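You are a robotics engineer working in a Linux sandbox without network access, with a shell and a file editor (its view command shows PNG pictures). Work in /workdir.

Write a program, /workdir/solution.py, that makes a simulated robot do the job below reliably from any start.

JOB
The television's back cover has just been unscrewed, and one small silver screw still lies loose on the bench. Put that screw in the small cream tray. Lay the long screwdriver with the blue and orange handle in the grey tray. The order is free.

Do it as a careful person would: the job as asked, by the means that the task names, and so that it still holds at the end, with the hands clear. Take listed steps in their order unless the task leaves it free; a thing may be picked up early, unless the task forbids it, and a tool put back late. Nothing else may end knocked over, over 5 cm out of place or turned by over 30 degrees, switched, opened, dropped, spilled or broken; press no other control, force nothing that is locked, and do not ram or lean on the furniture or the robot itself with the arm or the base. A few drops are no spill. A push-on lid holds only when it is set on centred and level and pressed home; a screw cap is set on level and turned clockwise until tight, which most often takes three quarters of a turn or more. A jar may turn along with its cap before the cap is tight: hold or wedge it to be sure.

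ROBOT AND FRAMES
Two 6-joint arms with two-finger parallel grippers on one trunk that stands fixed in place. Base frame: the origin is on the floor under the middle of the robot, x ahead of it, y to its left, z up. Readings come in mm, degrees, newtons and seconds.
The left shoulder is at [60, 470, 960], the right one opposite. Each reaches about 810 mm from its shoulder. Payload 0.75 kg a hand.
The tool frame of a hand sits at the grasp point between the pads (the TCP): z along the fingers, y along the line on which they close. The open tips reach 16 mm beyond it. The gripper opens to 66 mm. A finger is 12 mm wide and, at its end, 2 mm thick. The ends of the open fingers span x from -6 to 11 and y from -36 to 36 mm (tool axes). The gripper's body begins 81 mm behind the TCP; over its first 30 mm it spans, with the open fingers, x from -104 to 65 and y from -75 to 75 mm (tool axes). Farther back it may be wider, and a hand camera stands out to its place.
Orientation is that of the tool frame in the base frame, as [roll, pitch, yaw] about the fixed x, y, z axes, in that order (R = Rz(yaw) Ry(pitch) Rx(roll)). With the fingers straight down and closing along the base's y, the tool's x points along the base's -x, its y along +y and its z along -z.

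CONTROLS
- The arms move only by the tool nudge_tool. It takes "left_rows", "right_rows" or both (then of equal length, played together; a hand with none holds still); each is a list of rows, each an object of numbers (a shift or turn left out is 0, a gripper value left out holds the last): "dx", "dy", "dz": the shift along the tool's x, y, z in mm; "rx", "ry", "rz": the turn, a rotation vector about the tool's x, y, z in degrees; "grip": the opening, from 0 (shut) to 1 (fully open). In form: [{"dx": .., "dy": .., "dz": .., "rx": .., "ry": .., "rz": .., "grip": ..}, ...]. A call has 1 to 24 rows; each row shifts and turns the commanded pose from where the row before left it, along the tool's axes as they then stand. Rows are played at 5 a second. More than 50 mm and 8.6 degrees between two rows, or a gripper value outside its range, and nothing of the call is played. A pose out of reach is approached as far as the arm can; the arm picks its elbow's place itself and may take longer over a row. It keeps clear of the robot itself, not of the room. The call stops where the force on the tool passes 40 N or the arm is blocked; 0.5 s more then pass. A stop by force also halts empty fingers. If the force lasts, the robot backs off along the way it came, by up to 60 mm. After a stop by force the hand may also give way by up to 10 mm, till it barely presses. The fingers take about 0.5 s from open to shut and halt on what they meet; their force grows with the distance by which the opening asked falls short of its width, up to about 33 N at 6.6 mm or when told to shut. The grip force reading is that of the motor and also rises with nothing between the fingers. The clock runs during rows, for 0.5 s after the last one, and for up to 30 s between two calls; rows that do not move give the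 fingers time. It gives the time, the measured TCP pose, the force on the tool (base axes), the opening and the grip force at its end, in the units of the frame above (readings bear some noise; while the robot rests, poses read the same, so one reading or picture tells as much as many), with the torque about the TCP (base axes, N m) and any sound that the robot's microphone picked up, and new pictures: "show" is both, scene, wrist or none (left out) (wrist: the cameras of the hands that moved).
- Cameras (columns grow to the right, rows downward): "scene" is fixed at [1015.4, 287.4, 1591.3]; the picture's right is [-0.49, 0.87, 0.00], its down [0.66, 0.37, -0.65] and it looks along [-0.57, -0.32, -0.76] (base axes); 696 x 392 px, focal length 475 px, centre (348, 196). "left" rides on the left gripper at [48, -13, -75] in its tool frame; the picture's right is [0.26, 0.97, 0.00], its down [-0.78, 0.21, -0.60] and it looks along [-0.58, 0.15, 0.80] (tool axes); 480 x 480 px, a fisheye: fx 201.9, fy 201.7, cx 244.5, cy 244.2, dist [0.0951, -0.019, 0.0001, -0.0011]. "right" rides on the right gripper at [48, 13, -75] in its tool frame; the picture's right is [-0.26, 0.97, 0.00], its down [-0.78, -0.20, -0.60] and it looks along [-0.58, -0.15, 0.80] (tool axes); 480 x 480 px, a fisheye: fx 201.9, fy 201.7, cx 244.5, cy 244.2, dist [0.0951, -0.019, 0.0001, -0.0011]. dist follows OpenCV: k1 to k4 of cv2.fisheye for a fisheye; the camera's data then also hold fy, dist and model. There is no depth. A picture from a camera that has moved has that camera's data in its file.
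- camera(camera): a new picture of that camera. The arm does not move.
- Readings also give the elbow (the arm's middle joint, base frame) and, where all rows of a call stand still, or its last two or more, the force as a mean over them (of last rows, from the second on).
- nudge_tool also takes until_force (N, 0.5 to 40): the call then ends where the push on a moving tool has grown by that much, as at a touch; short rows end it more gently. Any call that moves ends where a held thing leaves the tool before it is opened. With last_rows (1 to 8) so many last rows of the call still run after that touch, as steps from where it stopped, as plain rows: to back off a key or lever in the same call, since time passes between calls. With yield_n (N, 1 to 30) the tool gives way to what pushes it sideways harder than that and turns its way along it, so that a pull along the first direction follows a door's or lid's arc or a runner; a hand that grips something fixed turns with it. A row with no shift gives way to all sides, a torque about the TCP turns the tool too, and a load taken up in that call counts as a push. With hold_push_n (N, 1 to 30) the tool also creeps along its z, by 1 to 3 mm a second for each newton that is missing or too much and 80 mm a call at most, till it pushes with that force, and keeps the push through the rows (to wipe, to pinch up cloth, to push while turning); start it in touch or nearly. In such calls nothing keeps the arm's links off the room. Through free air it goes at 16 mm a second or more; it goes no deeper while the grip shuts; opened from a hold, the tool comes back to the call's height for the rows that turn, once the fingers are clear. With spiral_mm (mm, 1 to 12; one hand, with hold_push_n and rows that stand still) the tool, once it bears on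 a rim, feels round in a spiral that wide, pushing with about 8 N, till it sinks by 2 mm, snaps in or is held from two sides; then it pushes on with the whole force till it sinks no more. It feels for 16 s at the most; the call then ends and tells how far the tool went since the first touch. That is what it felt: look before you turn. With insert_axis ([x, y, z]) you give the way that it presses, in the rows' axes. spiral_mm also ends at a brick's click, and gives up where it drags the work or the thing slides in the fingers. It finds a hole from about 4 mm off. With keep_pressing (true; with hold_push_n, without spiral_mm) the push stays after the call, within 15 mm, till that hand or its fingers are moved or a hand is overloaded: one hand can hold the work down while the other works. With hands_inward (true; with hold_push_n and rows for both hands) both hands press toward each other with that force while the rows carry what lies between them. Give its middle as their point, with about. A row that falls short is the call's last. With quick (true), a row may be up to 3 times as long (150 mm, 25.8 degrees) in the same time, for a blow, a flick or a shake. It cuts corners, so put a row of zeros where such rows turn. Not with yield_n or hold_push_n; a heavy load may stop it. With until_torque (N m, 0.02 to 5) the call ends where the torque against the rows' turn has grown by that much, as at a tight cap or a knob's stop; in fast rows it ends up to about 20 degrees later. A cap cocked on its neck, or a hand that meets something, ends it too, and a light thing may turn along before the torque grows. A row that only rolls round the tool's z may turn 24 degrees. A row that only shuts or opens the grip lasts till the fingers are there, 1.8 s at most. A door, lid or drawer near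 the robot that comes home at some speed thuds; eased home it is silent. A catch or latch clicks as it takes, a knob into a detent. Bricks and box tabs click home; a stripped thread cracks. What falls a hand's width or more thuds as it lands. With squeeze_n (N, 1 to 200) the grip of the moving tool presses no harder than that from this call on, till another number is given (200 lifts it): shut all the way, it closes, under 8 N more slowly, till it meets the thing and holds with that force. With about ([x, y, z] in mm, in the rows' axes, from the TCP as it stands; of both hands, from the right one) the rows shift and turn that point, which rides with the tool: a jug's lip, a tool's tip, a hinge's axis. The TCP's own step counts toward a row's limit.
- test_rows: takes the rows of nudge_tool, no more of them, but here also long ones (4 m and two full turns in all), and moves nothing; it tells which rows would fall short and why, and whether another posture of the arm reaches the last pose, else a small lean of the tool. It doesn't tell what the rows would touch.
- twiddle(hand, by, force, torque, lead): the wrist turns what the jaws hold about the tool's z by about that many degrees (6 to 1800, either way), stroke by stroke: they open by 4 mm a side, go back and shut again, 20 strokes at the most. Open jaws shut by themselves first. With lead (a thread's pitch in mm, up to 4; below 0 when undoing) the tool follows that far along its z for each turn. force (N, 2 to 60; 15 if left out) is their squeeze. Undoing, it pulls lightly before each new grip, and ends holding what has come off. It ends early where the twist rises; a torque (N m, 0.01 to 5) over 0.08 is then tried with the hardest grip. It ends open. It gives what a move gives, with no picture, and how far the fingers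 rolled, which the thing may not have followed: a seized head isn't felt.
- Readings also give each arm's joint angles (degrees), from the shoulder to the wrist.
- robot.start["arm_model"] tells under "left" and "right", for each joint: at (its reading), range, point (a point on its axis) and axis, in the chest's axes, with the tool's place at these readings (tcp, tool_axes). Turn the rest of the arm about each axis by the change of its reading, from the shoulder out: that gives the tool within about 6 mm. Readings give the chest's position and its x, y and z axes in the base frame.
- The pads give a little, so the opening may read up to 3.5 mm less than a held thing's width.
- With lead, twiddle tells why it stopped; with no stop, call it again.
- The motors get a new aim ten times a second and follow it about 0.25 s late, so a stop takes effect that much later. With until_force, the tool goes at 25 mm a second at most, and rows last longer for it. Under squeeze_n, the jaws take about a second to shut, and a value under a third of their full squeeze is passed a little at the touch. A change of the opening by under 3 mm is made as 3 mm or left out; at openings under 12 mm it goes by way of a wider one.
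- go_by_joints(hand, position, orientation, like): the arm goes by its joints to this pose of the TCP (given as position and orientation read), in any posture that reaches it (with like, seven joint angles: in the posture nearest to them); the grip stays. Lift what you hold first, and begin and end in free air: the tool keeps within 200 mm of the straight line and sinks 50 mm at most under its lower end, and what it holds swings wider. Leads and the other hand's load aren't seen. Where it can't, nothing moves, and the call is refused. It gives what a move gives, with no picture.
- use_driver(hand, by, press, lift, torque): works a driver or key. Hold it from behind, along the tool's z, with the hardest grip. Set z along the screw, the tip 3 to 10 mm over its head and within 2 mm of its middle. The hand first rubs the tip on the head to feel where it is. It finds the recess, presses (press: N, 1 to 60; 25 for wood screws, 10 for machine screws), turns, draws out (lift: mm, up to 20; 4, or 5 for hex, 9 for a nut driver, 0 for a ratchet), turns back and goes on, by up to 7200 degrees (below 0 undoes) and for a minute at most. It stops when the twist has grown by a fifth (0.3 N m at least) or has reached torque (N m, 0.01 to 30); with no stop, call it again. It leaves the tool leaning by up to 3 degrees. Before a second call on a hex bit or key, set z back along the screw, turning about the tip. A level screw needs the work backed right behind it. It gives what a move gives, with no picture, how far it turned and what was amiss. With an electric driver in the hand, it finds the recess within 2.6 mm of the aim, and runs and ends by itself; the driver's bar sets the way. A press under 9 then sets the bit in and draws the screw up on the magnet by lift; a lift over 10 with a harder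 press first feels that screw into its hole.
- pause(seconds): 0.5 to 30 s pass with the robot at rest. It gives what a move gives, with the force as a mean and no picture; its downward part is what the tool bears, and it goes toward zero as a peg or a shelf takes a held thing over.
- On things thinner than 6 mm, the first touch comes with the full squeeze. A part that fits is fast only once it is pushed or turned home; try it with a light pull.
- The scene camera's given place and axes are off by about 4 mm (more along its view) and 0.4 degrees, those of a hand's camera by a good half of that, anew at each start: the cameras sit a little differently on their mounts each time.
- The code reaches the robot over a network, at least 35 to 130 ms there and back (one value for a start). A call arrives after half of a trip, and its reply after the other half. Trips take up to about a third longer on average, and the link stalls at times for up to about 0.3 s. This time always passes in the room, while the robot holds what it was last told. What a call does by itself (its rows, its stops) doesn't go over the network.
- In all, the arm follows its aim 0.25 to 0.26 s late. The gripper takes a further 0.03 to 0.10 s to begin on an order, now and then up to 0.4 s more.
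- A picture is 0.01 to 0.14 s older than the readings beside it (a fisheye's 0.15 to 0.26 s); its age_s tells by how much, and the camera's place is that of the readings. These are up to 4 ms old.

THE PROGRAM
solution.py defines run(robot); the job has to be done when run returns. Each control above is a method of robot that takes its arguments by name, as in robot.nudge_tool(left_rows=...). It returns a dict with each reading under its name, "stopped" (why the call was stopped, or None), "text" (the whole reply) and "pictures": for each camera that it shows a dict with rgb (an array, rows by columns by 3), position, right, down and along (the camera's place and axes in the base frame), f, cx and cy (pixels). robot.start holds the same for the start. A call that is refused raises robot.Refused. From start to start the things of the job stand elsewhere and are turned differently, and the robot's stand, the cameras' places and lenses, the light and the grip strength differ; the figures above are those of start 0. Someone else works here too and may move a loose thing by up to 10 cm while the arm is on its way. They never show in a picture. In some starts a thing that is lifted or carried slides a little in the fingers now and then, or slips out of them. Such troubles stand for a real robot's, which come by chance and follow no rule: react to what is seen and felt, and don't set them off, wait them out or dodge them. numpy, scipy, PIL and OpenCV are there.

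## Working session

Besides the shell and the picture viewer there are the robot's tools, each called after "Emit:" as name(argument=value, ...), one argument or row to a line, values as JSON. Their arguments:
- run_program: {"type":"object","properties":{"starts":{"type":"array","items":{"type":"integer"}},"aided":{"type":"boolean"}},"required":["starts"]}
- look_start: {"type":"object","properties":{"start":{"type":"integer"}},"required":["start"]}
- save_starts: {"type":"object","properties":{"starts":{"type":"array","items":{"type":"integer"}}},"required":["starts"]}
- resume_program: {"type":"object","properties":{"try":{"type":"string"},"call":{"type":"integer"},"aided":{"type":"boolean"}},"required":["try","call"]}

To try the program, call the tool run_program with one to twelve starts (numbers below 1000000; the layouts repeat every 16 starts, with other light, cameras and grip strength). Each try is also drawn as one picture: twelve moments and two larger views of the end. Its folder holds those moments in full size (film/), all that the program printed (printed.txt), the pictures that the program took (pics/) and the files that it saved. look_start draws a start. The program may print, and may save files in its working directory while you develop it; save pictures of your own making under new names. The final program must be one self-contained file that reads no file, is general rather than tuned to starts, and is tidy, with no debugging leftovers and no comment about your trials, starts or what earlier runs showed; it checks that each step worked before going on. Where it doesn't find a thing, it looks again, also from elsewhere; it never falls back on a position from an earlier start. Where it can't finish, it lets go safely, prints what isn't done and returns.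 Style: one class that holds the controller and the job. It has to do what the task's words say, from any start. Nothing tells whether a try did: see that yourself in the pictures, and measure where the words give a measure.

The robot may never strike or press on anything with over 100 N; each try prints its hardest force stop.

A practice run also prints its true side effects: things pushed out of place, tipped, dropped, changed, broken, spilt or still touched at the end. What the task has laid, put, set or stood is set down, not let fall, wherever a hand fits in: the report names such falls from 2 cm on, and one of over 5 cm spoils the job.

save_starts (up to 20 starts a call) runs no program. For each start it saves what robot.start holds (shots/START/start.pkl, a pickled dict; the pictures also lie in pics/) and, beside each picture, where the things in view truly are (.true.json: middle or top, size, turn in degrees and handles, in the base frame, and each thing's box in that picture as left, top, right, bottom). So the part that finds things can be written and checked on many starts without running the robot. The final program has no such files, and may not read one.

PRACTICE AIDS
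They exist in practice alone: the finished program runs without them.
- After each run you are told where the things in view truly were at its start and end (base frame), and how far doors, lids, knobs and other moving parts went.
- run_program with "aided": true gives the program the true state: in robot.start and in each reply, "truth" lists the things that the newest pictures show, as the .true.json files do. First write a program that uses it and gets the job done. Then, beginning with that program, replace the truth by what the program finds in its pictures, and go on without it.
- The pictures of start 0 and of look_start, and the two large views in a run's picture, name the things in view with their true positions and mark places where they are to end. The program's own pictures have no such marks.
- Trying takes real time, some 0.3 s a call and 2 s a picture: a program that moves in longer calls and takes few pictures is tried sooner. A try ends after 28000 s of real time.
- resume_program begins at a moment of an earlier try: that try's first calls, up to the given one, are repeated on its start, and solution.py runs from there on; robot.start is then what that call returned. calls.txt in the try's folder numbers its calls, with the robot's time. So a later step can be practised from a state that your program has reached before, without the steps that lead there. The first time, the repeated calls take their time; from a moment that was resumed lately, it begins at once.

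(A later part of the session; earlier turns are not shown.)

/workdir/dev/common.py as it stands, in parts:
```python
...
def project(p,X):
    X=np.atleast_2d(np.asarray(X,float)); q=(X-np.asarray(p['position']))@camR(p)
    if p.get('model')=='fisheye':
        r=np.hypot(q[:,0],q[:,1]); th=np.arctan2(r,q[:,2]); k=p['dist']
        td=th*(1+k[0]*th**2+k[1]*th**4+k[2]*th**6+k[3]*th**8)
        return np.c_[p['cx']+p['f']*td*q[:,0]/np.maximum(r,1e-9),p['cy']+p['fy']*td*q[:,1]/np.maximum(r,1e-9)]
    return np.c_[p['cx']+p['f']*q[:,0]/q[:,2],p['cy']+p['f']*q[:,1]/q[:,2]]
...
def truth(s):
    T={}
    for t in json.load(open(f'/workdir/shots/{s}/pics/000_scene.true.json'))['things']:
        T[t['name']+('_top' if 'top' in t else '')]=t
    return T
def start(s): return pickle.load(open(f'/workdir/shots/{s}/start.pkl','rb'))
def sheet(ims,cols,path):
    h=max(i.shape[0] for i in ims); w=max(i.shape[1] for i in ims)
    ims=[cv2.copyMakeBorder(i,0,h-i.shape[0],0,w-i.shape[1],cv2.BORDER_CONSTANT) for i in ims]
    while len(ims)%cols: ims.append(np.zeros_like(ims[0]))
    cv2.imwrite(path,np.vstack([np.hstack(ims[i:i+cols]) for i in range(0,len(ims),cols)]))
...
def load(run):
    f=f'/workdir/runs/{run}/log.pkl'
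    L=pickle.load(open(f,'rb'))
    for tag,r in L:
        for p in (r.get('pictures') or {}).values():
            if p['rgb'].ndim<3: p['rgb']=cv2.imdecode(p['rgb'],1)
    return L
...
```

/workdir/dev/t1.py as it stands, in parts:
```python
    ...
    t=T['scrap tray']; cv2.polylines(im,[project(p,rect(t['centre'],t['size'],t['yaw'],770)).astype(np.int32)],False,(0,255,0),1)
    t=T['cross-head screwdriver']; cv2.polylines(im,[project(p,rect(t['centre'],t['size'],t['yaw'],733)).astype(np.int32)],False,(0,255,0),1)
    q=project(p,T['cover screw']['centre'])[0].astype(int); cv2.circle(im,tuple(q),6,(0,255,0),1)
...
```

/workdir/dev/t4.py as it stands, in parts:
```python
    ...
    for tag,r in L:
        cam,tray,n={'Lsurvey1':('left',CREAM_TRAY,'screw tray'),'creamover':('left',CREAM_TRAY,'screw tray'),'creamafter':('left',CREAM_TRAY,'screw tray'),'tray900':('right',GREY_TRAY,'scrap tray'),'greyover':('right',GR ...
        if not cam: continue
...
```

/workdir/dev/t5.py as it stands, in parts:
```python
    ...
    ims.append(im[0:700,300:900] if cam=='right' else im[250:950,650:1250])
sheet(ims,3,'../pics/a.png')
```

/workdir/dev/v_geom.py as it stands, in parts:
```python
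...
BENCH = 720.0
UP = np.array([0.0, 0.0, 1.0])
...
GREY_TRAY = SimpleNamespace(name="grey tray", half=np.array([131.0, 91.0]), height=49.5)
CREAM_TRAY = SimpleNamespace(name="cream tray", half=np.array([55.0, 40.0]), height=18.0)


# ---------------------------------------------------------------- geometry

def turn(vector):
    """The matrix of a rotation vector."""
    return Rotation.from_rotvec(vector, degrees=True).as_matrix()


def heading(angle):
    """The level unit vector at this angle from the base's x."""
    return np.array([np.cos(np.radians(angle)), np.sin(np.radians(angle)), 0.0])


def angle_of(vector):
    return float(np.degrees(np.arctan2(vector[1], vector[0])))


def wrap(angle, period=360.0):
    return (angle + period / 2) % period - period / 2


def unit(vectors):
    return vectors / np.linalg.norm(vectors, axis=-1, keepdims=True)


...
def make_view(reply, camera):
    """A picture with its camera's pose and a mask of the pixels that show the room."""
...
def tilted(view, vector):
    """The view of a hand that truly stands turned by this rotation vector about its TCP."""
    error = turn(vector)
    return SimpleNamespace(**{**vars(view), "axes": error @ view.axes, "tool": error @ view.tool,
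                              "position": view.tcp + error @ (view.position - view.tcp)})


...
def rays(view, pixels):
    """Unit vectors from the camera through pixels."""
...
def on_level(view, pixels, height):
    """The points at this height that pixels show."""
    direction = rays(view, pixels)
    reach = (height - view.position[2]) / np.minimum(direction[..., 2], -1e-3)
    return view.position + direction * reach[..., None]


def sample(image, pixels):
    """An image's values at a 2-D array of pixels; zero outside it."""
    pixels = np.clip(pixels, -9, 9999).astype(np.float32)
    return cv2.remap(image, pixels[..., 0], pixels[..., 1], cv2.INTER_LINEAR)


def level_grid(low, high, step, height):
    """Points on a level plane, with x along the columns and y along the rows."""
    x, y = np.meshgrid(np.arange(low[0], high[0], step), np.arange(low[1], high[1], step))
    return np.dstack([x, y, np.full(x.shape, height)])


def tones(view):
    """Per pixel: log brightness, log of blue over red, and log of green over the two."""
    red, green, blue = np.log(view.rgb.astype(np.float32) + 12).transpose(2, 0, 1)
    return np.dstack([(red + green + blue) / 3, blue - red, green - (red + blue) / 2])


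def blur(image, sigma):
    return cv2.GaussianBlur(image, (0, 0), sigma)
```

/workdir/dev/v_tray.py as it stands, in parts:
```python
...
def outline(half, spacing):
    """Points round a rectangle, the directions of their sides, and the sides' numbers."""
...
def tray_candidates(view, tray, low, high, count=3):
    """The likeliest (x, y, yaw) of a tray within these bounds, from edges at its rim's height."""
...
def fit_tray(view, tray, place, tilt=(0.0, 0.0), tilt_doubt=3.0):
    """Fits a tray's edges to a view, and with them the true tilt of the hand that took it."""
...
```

```bash
cd /workdir/dev; cat > t7.py <<'E'
import time
from common import *
from v_tray import *
np.set_printoptions(precision=0,suppress=True,linewidth=200)
for s in range(36):
    d=start(s); T=truth(s); out=f'{s:2d}'
    for tray,n in [(GREY_TRAY,'scrap tray'),(CREAM_TRAY,'screw tray')]:
        t=T.get(n+'_top') or T[n]; P=np.array((t.get('top') or t['centre'])[:2])
        v=make_view(d,'scene'); t0=time.time()
        C=tray_candidates(v,tray,[180,-700],[750,750],3); F=[fit_tray(v,tray,c) for c in C]
        e=[np.linalg.norm(f.place[:2]-P) for f in F]; k=int(np.argmin(e))
        bad=max([f for f,x in zip(F,e) if x>25],key=lambda f:f.sides.mean())
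        out+=f' | k{k} e{e[k]:3.0f} {F[k].sides*100} bad {bad.sides*100}'.ljust(56)
    print(out)
print(time.time()-t0)
E
python3 t7.py | tr -d '.'
```

```text
Traceback (most recent call last):
  File "/workdir/dev/t7.py", line 12, in <module>
    bad=max([f for f,x in zip(F,e) if x>25],key=lambda f:f.sides.mean())
ValueError: max() iterable argument is empty
```

```bash
cd /workdir/dev; sed -i 's/if x>25\],key=lambda f:f.sides.mean())/if x>25],key=lambda f:f.sides.mean(),default=SimpleNamespace(sides=np.zeros(1)))/' t7.py; python3 t7.py | tr -d '.'
```

```text
 0 | k1 e  7 [47 48 54 65] bad [0]                    | k0 e 13 [27 31 42 44] bad [28 46 49 57]      
 1 | k2 e 15 [44 48 50 62] bad [0]                    | k2 e  3 [16 36 37 40] bad [33 40 53 60]      
 2 | k0 e 24 [25 38 48 57] bad [28 30 33 47]       | k0 e 25 [30 32 35 52] bad [37 45 51 52]      
 3 | k1 e  4 [48 48 56 63] bad [18 28 49 61]       | k0 e  1 [31 47 58 80] bad [45 46 49 71]      
 4 | k0 e 10 [57 59 59 66] bad [38 49 51 59]       | k0 e  4 [39 49 51 59] bad [43 45 52 75]      
 5 | k0 e  4 [49 55 63 63] bad [0]                    | k0 e 12 [33 39 40 49] bad [27 28 33 39]      
 6 | k0 e  8 [45 50 54 59] bad [0]                    | k0 e  5 [33 36 48 53] bad [23 35 40 59]      
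 7 | k0 e 21 [33 56 57 65] bad [28 36 44 55]       | k0 e 24 [29 34 41 58] bad [33 39 49 57]      
 8 | k0 e 41 [ 2 44 57 71] bad [16 51 56 58]       | k0 e 17 [17 28 44 46] bad [36 43 48 71]      
 9 | k0 e 21 [46 49 55 60] bad [33 37 37 47]       | k0 e  5 [28 41 44 48] bad [29 43 57 60]      
10 | k0 e  4 [45 58 58 61] bad [15 35 42 56]       | k1 e 11 [33 35 44 45] bad [37 46 48 56]      
11 | k0 e  9 [40 50 55 60] bad [23 33 34 40]       | k1 e  6 [30 51 58 61] bad [40 43 49 49]      
12 | k0 e 11 [48 52 54 63] bad [32 33 51 58]       | k0 e 15 [39 42 55 59] bad [24 38 41 55]      
13 | k1 e  8 [42 44 49 61] bad [23 27 31 53]       | k1 e 14 [26 28 28 29] bad [21 32 44 60]      
14 | k0 e 17 [39 51 52 52] bad [32 43 48 49]       | k0 e  6 [43 50 57 59] bad [34 42 45 60]      
15 | k0 e  8 [54 56 58 59] bad [14 15 29 35]       | k0 e 22 [37 39 44 44] bad [23 37 43 54]      
16 | k0 e  5 [52 59 59 62] bad [19 20 28 29]       | k0 e  6 [29 36 50 59] bad [22 35 38 49]      
17 | k2 e  3 [52 57 60 63] bad [15 26 42 51]       | k0 e  3 [39 47 53 63] bad [46 49 50 53]      Traceback (most recent call last):
  File "/workdir/dev/t7.py", line 8, in <module>
    t=T.get(n+'_top') or T[n]; P=np.array((t.get('top') or t['centre'])[:2])
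                         ~^^^
KeyError: 'scrap tray'
```

```bash
cd /workdir/dev; cat >> v_tray.py <<'E'


def tray_contrast(view, tray, place):
    """Tones of a tray's floor less those of the bench round it, and how uneven the floor is."""
    image = tones(view)
    floor = level_grid(-0.6 * tray.half, 0.6 * tray.half, tray.half[1] / 12, tray.height / 2)
    ring = outline(tray.half + 12 + tray.height / 2, 3.0)[0]
    ring = np.c_[ring, np.zeros(len(ring))]
    colours = []
    for points in (floor.reshape(-1, 3), ring):
        pixels = project(view, points @ turn(UP * place[2]).T + [*place[:2], BENCH])[None]
        colours.append(sample(image, pixels)[sample(view.clear, pixels) > 0])
    inside, outside = colours
    if min(len(inside), len(outside)) < 20:
        return np.zeros(3), 1.0
    outside = outside[outside[:, 0] >= np.median(outside[:, 0])]
    middle = np.median(inside, axis=0)
    return middle - np.median(outside, axis=0), float(np.median(np.abs(inside - middle).sum(1)))
E
cat > t7.py <<'E'
import time
from common import *
from v_tray import *
np.set_printoptions(precision=2,suppress=True,linewidth=200)
def tr(s):
    T={}
    for c in ['scene','left','right']:
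        for t in json.load(open(f'/workdir/shots/{s}/pics/000_{c}.true.json'))['things']: T[t['name']]=np.array([*(t.get('top') or t['centre'])[:2],t.get('yaw',0)])
    return T
def tt(r,n):
    for t in r['truth']:
        if t['name']==n: return np.array([*(t.get('centre') or t['top'])[:2],t['yaw']])
for tray,n,hand,tags in [(GREY_TRAY,'scrap tray','right',['tray900','Rsurvey1']),(CREAM_TRAY,'screw tray','left',['Lsurvey1','creamafter'])]:
  sets={'scene':[(make_view(start(s),'scene'),tr(s).get(n,tr(s%16).get(n))) for s in range(36)],'hand0':[(make_view(start(s),hand),tr(s).get(n,tr(s%16).get(n))) for s in range(0,36,2)]}
  Ls=[dict(load(f'005_start{s}')) for s in range(1,13)]
  for t in tags: sets[t]=[(make_view(L[t],hand),tt(L[t],n)) for L in Ls]
  for name,V in sets.items():
    good=[];bad=[];ks=[]
    for v,P in V:
        C=tray_candidates(v,tray,[180,-700],[750,750],5); k=9
        for i,c in enumerate(C):
            e=np.linalg.norm(c[:2]-P[:2]); d,u=tray_contrast(v,tray,c)
            if e<35 and k==9: k=i; good.append([*d,u,e])
            elif e>tray.half[0]: bad.append([*d,u])
        ks.append(k)
    g=np.array(good); b=np.array(bad)
    print(n,name,''.join(map(str,ks)),'min',g.min(0),'max',g.max(0),'med e %.0f'%np.median(g[:,4]))
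    ok=np.all((b>=g.min(0)[:4]-0.04)&(b<=g.max(0)[:4]+0.04),axis=1); print('   bad passing',ok.sum(),'of',len(b),b[ok][:4].tolist() and b[ok][:4].round(2).tolist())
E
python3 t7.py
```

```text
scrap tray scene 000000009000009000900900400000000000 min [-0.27 -0.   -0.06  0.03  1.61] max [ 0.45  0.16  0.    0.29 30.08] med e 11
   bad passing 27 of 83 [[0.08, -0.03, 0.01, 0.04], [-0.01, -0.02, -0.0, 0.06], [0.33, 0.01, -0.01, 0.06], [-0.03, 0.01, -0.01, 0.17]]
scrap tray hand0 929994999999909999 min [-0.14  0.15 -0.06  0.03  7.03] max [-0.12  0.16 -0.06  0.04 31.65] med e 9
   bad passing 0 of 81 []
scrap tray tray900 000000000000 min [-0.18  0.1  -0.06  0.04  2.37] max [-0.04  0.15 -0.05  0.05 22.56] med e 9
   bad passing 0 of 27 []
scrap tray Rsurvey1 390920219029 min [-0.16  0.1  -0.06  0.03  1.61] max [-0.12  0.17 -0.04  0.03 17.59] med e 12
   bad passing 0 of 39 []
screw tray scene 020000000000010000000000900000000900 min [ 0.19  0.03 -0.06  0.01  1.52] max [ 0.41  0.23 -0.01  0.06 17.03] med e 8
   bad passing 3 of 122 [[0.42, 0.03, -0.01, 0.07], [0.18, -0.0, 0.0, 0.04], [0.39, 0.01, -0.01, 0.04]]
screw tray hand0 000099030000000000 min [ 0.16  0.06 -0.06  0.    0.89] max [ 0.41  0.2  -0.01  0.04 25.67] med e 10
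   bad passing 0 of 39 []
screw tray Lsurvey1 000000000000 min [ 0.13  0.05 -0.03  0.    0.87] max [ 0.37  0.17 -0.01  0.05 24.79] med e 9
   bad passing 0 of 26 []
screw tray creamafter 000000000000 min [ 0.18  0.06 -0.04  0.01  0.8 ] max [ 0.39  0.12 -0.02  0.1  16.42] med e 9
   bad passing 0 of 21 []
```

```bash
cd /workdir/dev; cat > t8.py <<'E'
from common import load,sheet
from v_tray import *
def tt(r,n):
    for t in r['truth']:
        if t['name']==n: return np.array([*(t.get('centre') or t['top'])[:2],t['yaw']])
ims=[]
for s,tag in [(9,'greyafter'),(3,'greyafter'),(9,'drv880')]:
    L=dict(load(f'005_start{s}')); r=L['greyafter']; v=make_view(r,'right'); T=tt(r,'scrap tray'); f=fit_tray(v,GREY_TRAY,T)
    r=L[tag]; v=tilted(make_view(r,'right'),[*f.tilt,0]); D=tt(r,'cross-head screwdriver'); S=5
    a,b=np.meshgrid(np.arange(-145,145,1/S),np.arange(-22,22,1/S)); yaw=D[2]+f.place[2]-T[2]
    P=np.array([*(D[:2]+f.place[:2]-T[:2]),BENCH+f.rise+14+3*(tag=='greyafter')])+a[...,None]*heading(yaw)+b[...,None]*heading(yaw+90)
    im=np.ascontiguousarray(sample(v.rgb,project(v,P))[:,:,::-1])
    for k in range(-140,145,10): cv2.line(im,((k+145)*S,0),((k+145)*S,22),(0,255,0),1); cv2.putText(im,str(k),((k+145)*S+2,12),0,0.35,(0,0,0),1); cv2.circle(im,((k+145)*S,22*S),1,(0,255,0),-1)
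    ims.append(im)
sheet(ims,1,'../pics/a.png')
E
python3 t8.py
```

```text
(no output)
```

View /workdir/pics/a.png

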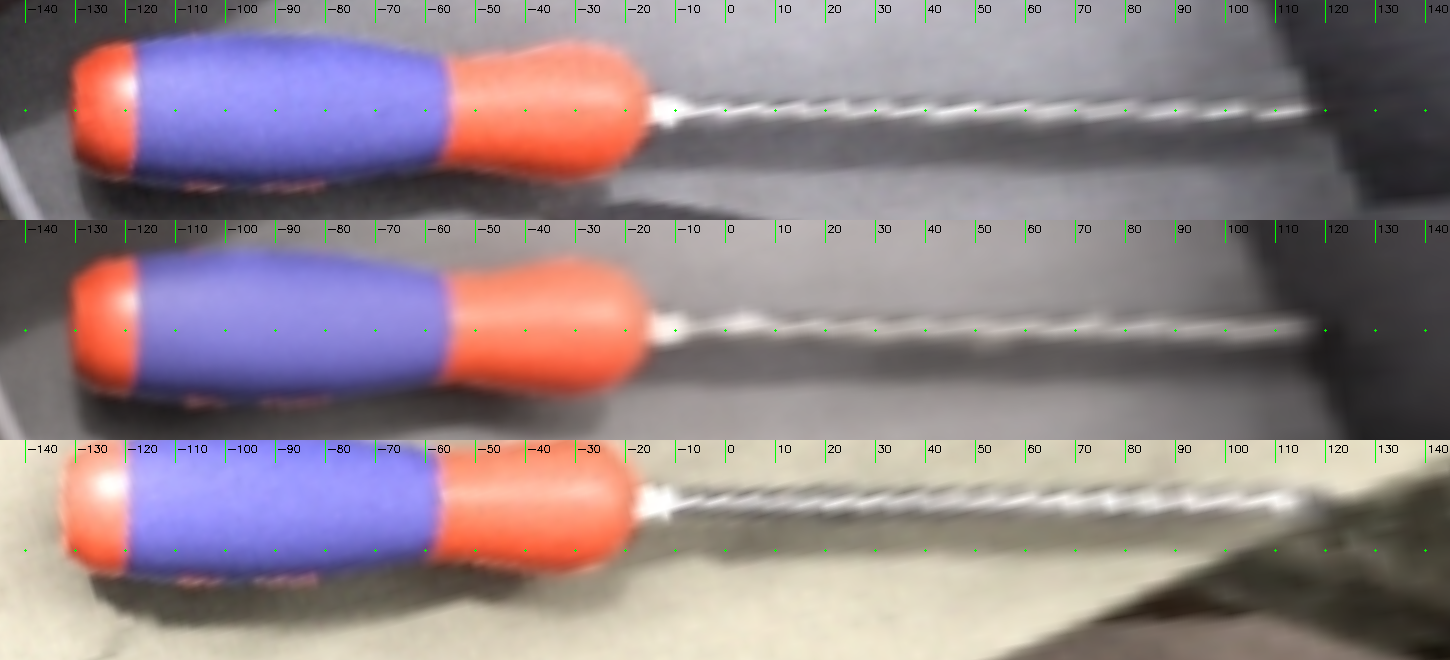

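```bash
cd /workdir/dev; python3 - <<'E'
s=open('v_geom.py').read()
s=s.replace('''height=18.0)
''','''height=18.0)

DRIVER_LENGTH = 261.0
HANDLE_RADIUS = 14.5
# The handle as a row of balls: their distances from the butt, and their radii.
HANDLE_STATIONS = np.arange(13.0, 102.1, 1.0)
HANDLE_RADII = np.interp(HANDLE_STATIONS, [13, 25, 35, 50, 62, 76, 90, 100, 102],
                         [13.6, 14.4, 14.7, 14.1, 12.8, 11.3, 12.8, 13.4, 13.2])
''')
open('v_geom.py','w').write(s)
E
cat > v_driver.py <<'E'
from v_tray import *
#CUT


# ------------------------------------------------------------- screwdriver

def handle_colours(view):
    """Masks of the handle's blue and of its orange."""
    image = blur(tones(view), 0.6)
    blueness, greenness = np.moveaxis(image - np.median(image[view.clear > 0], axis=0), 2, 0)[1:]
    blue = (blueness > 0.3) & (greenness < -0.09)
    orange = (blueness < -0.3) & (greenness < -0.07) & (view.rgb[..., 0] > 55)
    return blue, orange


def handle_candidates(view, height):
    """Blue patches of the grip's size with orange at their ends.

    Gives for each the butt and yaw that it would have at this height, and the mask of the whole."""
    blue, orange = handle_colours(view)
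    patches, count = ndimage.label(blue)
    ends, _ = ndimage.label(orange)
    found = []
    for label in np.flatnonzero(np.bincount(patches.ravel())[1:] >= 25) + 1:
        grip = patches == label
        near = np.unique(ends[cv2.dilate(grip.astype(np.uint8), np.ones((9, 9), np.uint8)) > 0])
        parts = [ends == end for end in near if end]
        if not parts:
            continue
        spots = [on_level(view, np.argwhere(part)[:, ::-1], height) for part in [grip] + parts]
        middle = spots[0].mean(axis=0)
        offsets = [part.mean(axis=0) - middle for part in spots[1:]]
        lengths = [np.ptp(part @ unit(offset)) * (25 < np.linalg.norm(offset) < 90)
                   for part, offset in zip(spots[1:], offsets)]
        axis = unit(offsets[int(np.argmax(lengths))])
        if max(lengths) > 15 and 35 < np.ptp(spots[0] @ axis) < 130:
            whole = np.any([grip] + [part for part, offset in zip(parts, offsets)
                                     if abs(offset @ np.cross(UP, axis)) < 25], axis=0)
            found.append((middle - 44 * axis, angle_of(axis), whole))
    return found


def fit_driver(view, mask, butt, yaw, height_doubt, pitch_doubt):
    """Fits the handle's shape to the outline of a mask; gives its butt, axis and the misfit."""
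    solid = cv2.morphologyEx(mask.astype(np.uint8), cv2.MORPH_CLOSE, np.ones((5, 5), np.uint8))
    contours, _ = cv2.findContours(solid, cv2.RETR_EXTERNAL, cv2.CHAIN_APPROX_NONE)
    pixels = np.vstack(contours)[:, 0]
    pixels = pixels[::1 + len(pixels) // 200]
    seen = view.clear[pixels[:, 1], pixels[:, 0]] > 0
    directions = rays(view, pixels)

    def axis_of(guess):
        return heading(guess[3]) * np.cos(np.radians(guess[4])) + UP * np.sin(np.radians(guess[4]))

    def gaps(guess):
        balls = guess[:3] + HANDLE_STATIONS[:, None] * axis_of(guess) - view.position
        depth = directions @ balls.T
        gap = np.sqrt(np.maximum((balls ** 2).sum(axis=1) - depth ** 2, 1e-6)) - HANDLE_RADII
        gap = (gap * view.focal[0] / np.abs(depth)).min(axis=1) + 0.3
        return np.where(seen, gap, np.maximum(gap, 0))

    def misfit(guess):
        gap = gaps(guess)
        return np.r_[gap / (1 + gap ** 2) ** 0.25 * np.sqrt(20 / len(gap)),
                     (guess[2] - butt[2]) / height_doubt, guess[4] / pitch_doubt]

    guess = least_squares(misfit, [*butt, yaw, 0.0], diff_step=1e-5, x_scale=[1, 1, 1, 1, 2]).x
    axis = axis_of(guess)
    area = np.pi * HANDLE_RADIUS ** 2 * view.focal[0] ** 2 / np.square(
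        guess[:3] + 55 * axis - view.position).sum()
    return SimpleNamespace(butt=guess[:3], axis=axis, mask=solid, seen=seen.mean(),
                           misfit=float(np.abs(gaps(guess)).mean()), fill=solid.sum() / area)
E
cat > t9.py <<'E'
from common import load,sheet,bgr,start
from v_driver import *
np.set_printoptions(precision=1,suppress=True,linewidth=200)
def tt(r,n):
    for t in r['truth']:
        if t['name']==n: return t
res={}
for s in range(1,13):
    L=dict(load(f'005_start{s}')); T=tt(L['greyafter'],'scrap tray'); T=np.array([*(T.get('centre') or T['top'])[:2],T['yaw']])
    f=fit_tray(make_view(L['greyafter'],'right'),GREY_TRAY,T)
    for tag,cam in [('start','scene'),('start','right'),('Rsurvey1','right'),('drv880','right'),('drv775','right'),('drvup','right'),('greyover','right'),('greyafter','right')]:
        r=L[tag]; v=make_view(r,cam); D=tt(r,'cross-head screwdriver')
        if cam=='right': v=tilted(v,[*f.tilt,wrap(T[2]-f.place[2],180)])
        h=BENCH+14 if tag not in('drvup','greyover') else v.tcp[2]-6
        C=handle_candidates(v,h); row=res.setdefault(tag+cam,[])
        if len(C)!=1: print(s,tag,cam,len(C),[c[0] for c in C])
        for b,y,m in C:
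            d=fit_driver(v,m,b,y,30,20); mid=d.butt+130.5*d.axis; e=mid-D['centre']
            if np.linalg.norm(e)>80: print('   false',s,tag,d.misfit,d.fill,d.butt); continue
            row.append([e@heading(D['yaw']),e@heading(D['yaw']+90),e[2],wrap(angle_of(d.axis)-D['yaw']),np.degrees(np.arcsin(d.axis[2])),D['tilt'],d.misfit,d.fill,d.seen])
for k,r in res.items():
    r=np.array(r); print(k.ljust(15),len(r),'mean',r.mean(0),'sd',r.std(0),'maxmis %.1f'%r[:,6].max())
print(np.array(res['greyoverright']))
E
python3 t9.py
```

```text
   false 3 start 0.560064380565749 1.676133336736621 [ 492.3 -235.7  728.1]
   false 4 start 1.0698383132211835 2.0911113072049834 [ 485.1 -229.7  727. ]
   false 6 start 2.3433207443266952 3.8809981461300413 [ 429.6 -166.2  698.3]
   false 6 start 1.5730271076749254 3.192801313926029 [ 510.7 -197.5  714.8]
   false 9 start 1.3531160599596883 3.7366861497561845 [ 435.6 -240.7  706.8]
   false 10 start 2.141280982172298 3.3454334493338775 [ 466.9 -269.8  690.8]
11 start scene 0 []
startscene      6 mean [-10.9   8.9  -9.3   1.5  -0.3   1.    0.9   3.3   1. ] sd [36.9 23.8 27.6  3.   7.   0.   0.6  1.2  0. ] maxmis 2.1
startright      11 mean [-11.   -9.2 -29.4  -0.7  -9.3   1.    1.1   4.2   1. ] sd [11.9 14.6 19.9  2.5  6.1  0.   0.3  0.3  0. ] maxmis 1.6
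Rsurvey1right   12 mean [-5.   0.  -8.2  1.7 -2.5  1.   1.2  4.4  1. ] sd [ 8.4  8.2 10.3  1.2  4.4  0.   0.4  0.3  0. ] maxmis 1.8
drv880right     12 mean [-3.9 -0.8 -0.4  1.1  0.8  1.   1.1  4.4  1. ] sd [6.3 4.4 5.9 0.7 2.6 0.  1.  0.8 0. ] maxmis 3.7
drv775right     12 mean [-3.  -0.5 -1.2  0.1 -2.5  1.   1.2  4.3  1. ] sd [5.4 1.9 2.9 0.4 1.7 0.  0.7 0.2 0. ] maxmis 2.4
drvupright      12 mean [-2.1 -1.  -0.1 -0.7 -3.8  2.7  2.7  4.   0.7] sd [4.5 2.3 2.6 0.8 1.5 0.6 1.5 0.2 0.1] maxmis 5.1
greyoverright   12 mean [-1.9 -0.3  0.3 -0.  -2.3  2.2  1.3  4.1  0.8] sd [2.  2.5 1.7 0.7 1.6 1.9 0.7 0.2 0.1] maxmis 3.4
greyafterright  12 mean [-2.5  0.8 -1.9  0.6 -4.6  1.   0.7  4.8  1. ] sd [1.7 1.9 2.2 0.3 1.3 0.  0.4 0.2 0. ] maxmis 1.9
[[-1.1 -3.6  2.9 -0.8 -2.5  1.   3.4  4.   0.9]
 [-4.  -1.4  1.4 -1.  -4.1  3.   1.   4.3  0.8]
 [-3.5  1.2  2.2  0.5  0.7  1.   0.9  3.9  0.7]
 [-0.1  2.1 -1.6 -0.3 -3.2  1.   0.9  4.1  0.7]
 [-3.2 -0.8 -0.4 -0.3 -2.8  1.   1.2  4.2  0.8]
 [ 0.9 -3.5 -1.7 -0.4 -4.6  7.   0.9  4.4  0.8]
 [-4.   0.6  2.1 -0.4 -3.9  1.   0.9  4.3  0.8]
 [-3.6 -1.8 -1.3 -0.  -2.4  1.   1.4  3.9  0.9]
 [-1.1 -0.3  1.4  0.6 -0.6  2.   1.1  3.9  0.8]
 [-0.4 -1.  -2.2  0.2 -0.6  1.   1.8  3.7  0.8]
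 [-4.3 -0.9 -1.1 -0.4 -2.5  2.   0.9  4.3  0.8]
 [ 1.8  5.8  1.3  1.9 -0.7  5.   0.8  4.   0.7]]
```

```bash
cd /workdir; ls; ls dev runs; cat dev/common.py; cat dev/v_geom.py
```

```text
dev
pics
runs
shots
solution.py
start0
dev:
common.py
expbase.py
t1.py
t2.py
t3.py
t4.py
t5.py
t6.py
t7.py
t8.py
t9.py
v_driver.py
v_geom.py
v_tray.py

runs:
002_start1
003_start0
003_start1
003_start14
003_start7
004_start4
005_start1
005_start10
005_start11
005_start12
005_start2
005_start3
005_start4
005_start5
005_start6
005_start7
005_start8
005_start9
import numpy as np, cv2, json, pickle
from scipy.spatial.transform import Rotation as Rot
def camR(p): return np.array([p['right'],p['down'],p['along']],float).T
def project(p,X):
    X=np.atleast_2d(np.asarray(X,float)); q=(X-np.asarray(p['position']))@camR(p)
    if p.get('model')=='fisheye':
        r=np.hypot(q[:,0],q[:,1]); th=np.arctan2(r,q[:,2]); k=p['dist']
        td=th*(1+k[0]*th**2+k[1]*th**4+k[2]*th**6+k[3]*th**8)
        return np.c_[p['cx']+p['f']*td*q[:,0]/np.maximum(r,1e-9),p['cy']+p['fy']*td*q[:,1]/np.maximum(r,1e-9)]
    return np.c_[p['cx']+p['f']*q[:,0]/q[:,2],p['cy']+p['f']*q[:,1]/q[:,2]]
def rect(c,size,yaw,z,n=10):
    a=np.radians(yaw); u=np.array([np.cos(a),np.sin(a)]); v=np.array([-u[1],u[0]])
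    C=[np.array(c[:2])+sx*size[0]/2*u+sy*size[1]/2*v for sx,sy in [(1,1),(-1,1),(-1,-1),(1,-1),(1,1)]]
    P=np.vstack([np.linspace(C[i],C[i+1],n) for i in range(4)])
    return np.c_[P,np.full(len(P),z)]
def truth(s):
    T={}
    for t in json.load(open(f'/workdir/shots/{s}/pics/000_scene.true.json'))['things']:
        T[t['name']+('_top' if 'top' in t else '')]=t
    return T
def start(s): return pickle.load(open(f'/workdir/shots/{s}/start.pkl','rb'))
def sheet(ims,cols,path):
    h=max(i.shape[0] for i in ims); w=max(i.shape[1] for i in ims)
    ims=[cv2.copyMakeBorder(i,0,h-i.shape[0],0,w-i.shape[1],cv2.BORDER_CONSTANT) for i in ims]
    while len(ims)%cols: ims.append(np.zeros_like(ims[0]))
    cv2.imwrite(path,np.vstack([np.hstack(ims[i:i+cols]) for i in range(0,len(ims),cols)]))
import glob
def load(run):
    f=f'/workdir/runs/{run}/log.pkl'
    L=pickle.load(open(f,'rb'))
    for tag,r in L:
        for p in (r.get('pictures') or {}).values():
            if p['rgb'].ndim<3: p['rgb']=cv2.imdecode(p['rgb'],1)
    return L
def bgr(p,tag=None):
    im=np.ascontiguousarray(p['rgb'][:,:,::-1])
    if tag: cv2.putText(im,tag,(5,20),0,0.6,(0,255,255),2)
    return im
from types import SimpleNamespace

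import cv2
import numpy as np
from scipy import ndimage
from scipy.optimize import least_squares
from scipy.spatial.transform import Rotation

# Lengths are in mm and angles in degrees; points are in the base frame.
BENCH = 720.0
UP = np.array([0.0, 0.0, 1.0])

# Corners of a finger in tool axes: half width, distance from its inner face, z.
FINGER = [(8, -1.5, 19), (8, 4, 19), (24, -1.5, -36), (26, 27, -35), (17, -1.5, -62), (26, 27, -62)]

WALL = 4.0
TRAY_FLOOR = 3.0
GREY_TRAY = SimpleNamespace(name="grey tray", half=np.array([131.0, 91.0]), height=49.5)
CREAM_TRAY = SimpleNamespace(name="cream tray", half=np.array([55.0, 40.0]), height=18.0)

DRIVER_LENGTH = 261.0
HANDLE_RADIUS = 14.5
# The handle as a row of balls: their distances from the butt, and their radii.
HANDLE_STATIONS = np.arange(13.0, 102.1, 1.0)
HANDLE_RADII = np.interp(HANDLE_STATIONS, [13, 25, 35, 50, 62, 76, 90, 100, 102],
                         [13.6, 14.4, 14.7, 14.1, 12.8, 11.3, 12.8, 13.4, 13.2])


# ---------------------------------------------------------------- geometry

def turn(vector):
    """The matrix of a rotation vector."""
    return Rotation.from_rotvec(vector, degrees=True).as_matrix()


def heading(angle):
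    """The level unit vector at this angle from the base's x."""
    return np.array([np.cos(np.radians(angle)), np.sin(np.radians(angle)), 0.0])


def angle_of(vector):
    return float(np.degrees(np.arctan2(vector[1], vector[0])))


def wrap(angle, period=360.0):
    return (angle + period / 2) % period - period / 2


def unit(vectors):
    return vectors / np.linalg.norm(vectors, axis=-1, keepdims=True)


def hand_pose(reply, hand):
    """Position and axes of a hand's TCP, as read."""
    axes = Rotation.from_euler("xyz", reply[hand + "_orientation"], degrees=True)
    return np.array(reply[hand + "_position"], float), axes.as_matrix()


# ----------------------------------------------------------------- cameras

def make_view(reply, camera):
    """A picture with its camera's pose and a mask of the pixels that show the room."""
    picture = reply["pictures"][camera]
    rgb = np.ascontiguousarray(picture["rgb"], np.uint8)
    view = SimpleNamespace(
        rgb=rgb, position=np.array(picture["position"], float),
        axes=np.array([picture["right"], picture["down"], picture["along"]], float).T,
        focal=np.array([picture["f"], picture.get("fy", picture["f"])]),
        centre=np.array([picture["cx"], picture["cy"]]),
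        dist=picture["dist"] if picture.get("model") == "fisheye" else None,
        clear=np.ones(rgb.shape[:2], np.uint8), tcp=None, tool=None)
    if camera != "scene":
        view.tcp, view.tool = hand_pose(reply, camera)
        mask_gripper(view, reply[camera + "_gripper_width"])
    return view


def mask_gripper(view, opening):
    """Takes the gripper and the fisheye's dark border out of a view's mask."""
    rows, columns = view.clear.shape
    pixels = np.dstack(np.meshgrid(np.arange(columns), np.arange(rows)))
    radius = np.linalg.norm(pixels - [columns / 2, rows / 2], axis=-1)
    view.clear[radius > min(rows, columns) / 2 - 6] = 0
    view.clear[rays(view, pixels) @ view.tool[:, 2] < 0.2] = 0
    for side in (-1, 1):
        corners = np.array([[sign * x, side * (opening / 2 + y), z]
                            for x, y, z in FINGER for sign in (-1, 1)])
        chords = np.linspace(corners[:, None], corners[None], 12).reshape(-1, 3)
        outline = project(view, chords @ view.tool.T + view.tcp)
        cv2.fillConvexPoly(view.clear, cv2.convexHull(outline.astype(np.int32)), 0)


def tilted(view, vector):
    """The view of a hand that truly stands turned by this rotation vector about its TCP."""
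    error = turn(vector)
    return SimpleNamespace(**{**vars(view), "axes": error @ view.axes, "tool": error @ view.tool,
                              "position": view.tcp + error @ (view.position - view.tcp)})


def bend(view, angle):
    """The fisheye's picture radius, in focal lengths, for an angle off its axis in radians."""
    return angle * np.polyval([*view.dist[::-1], 1.0], angle ** 2)


def project(view, points):
    """Pixels of points."""
    local = (points - view.position) @ view.axes
    if view.dist is None:
        scale = 1 / np.maximum(local[..., 2], 1e-3)
    else:
        radius = np.maximum(np.hypot(local[..., 0], local[..., 1]), 1e-9)
        scale = bend(view, np.minimum(np.arctan2(radius, local[..., 2]), 1.7)) / radius
    return local[..., :2] * scale[..., None] * view.focal + view.centre


def rays(view, pixels):
    """Unit vectors from the camera through pixels."""
    flat = (np.asarray(pixels, float) - view.centre) / view.focal
    if view.dist is None:
        depth = np.ones(flat.shape[:-1])
    else:
        radius = np.maximum(np.linalg.norm(flat, axis=-1), 1e-9)
        angles = np.linspace(0, 1.7, 400)
        depth = radius / np.tan(np.interp(radius, bend(view, angles), angles))
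    return unit(np.concatenate([flat, depth[..., None]], axis=-1)) @ view.axes.T


def on_level(view, pixels, height):
    """The points at this height that pixels show."""
    direction = rays(view, pixels)
    reach = (height - view.position[2]) / np.minimum(direction[..., 2], -1e-3)
    return view.position + direction * reach[..., None]


def sample(image, pixels):
    """An image's values at a 2-D array of pixels; zero outside it."""
    pixels = np.clip(pixels, -9, 9999).astype(np.float32)
    return cv2.remap(image, pixels[..., 0], pixels[..., 1], cv2.INTER_LINEAR)


def level_grid(low, high, step, height):
    """Points on a level plane, with x along the columns and y along the rows."""
    x, y = np.meshgrid(np.arange(low[0], high[0], step), np.arange(low[1], high[1], step))
    return np.dstack([x, y, np.full(x.shape, height)])


def tones(view):
    """Per pixel: log brightness, log of blue over red, and log of green over the two."""
    red, green, blue = np.log(view.rgb.astype(np.float32) + 12).transpose(2, 0, 1)
    return np.dstack([(red + green + blue) / 3, blue - red, green - (red + blue) / 2])


def blur(image, sigma):
    return cv2.GaussianBlur(image, (0, 0), sigma)
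```

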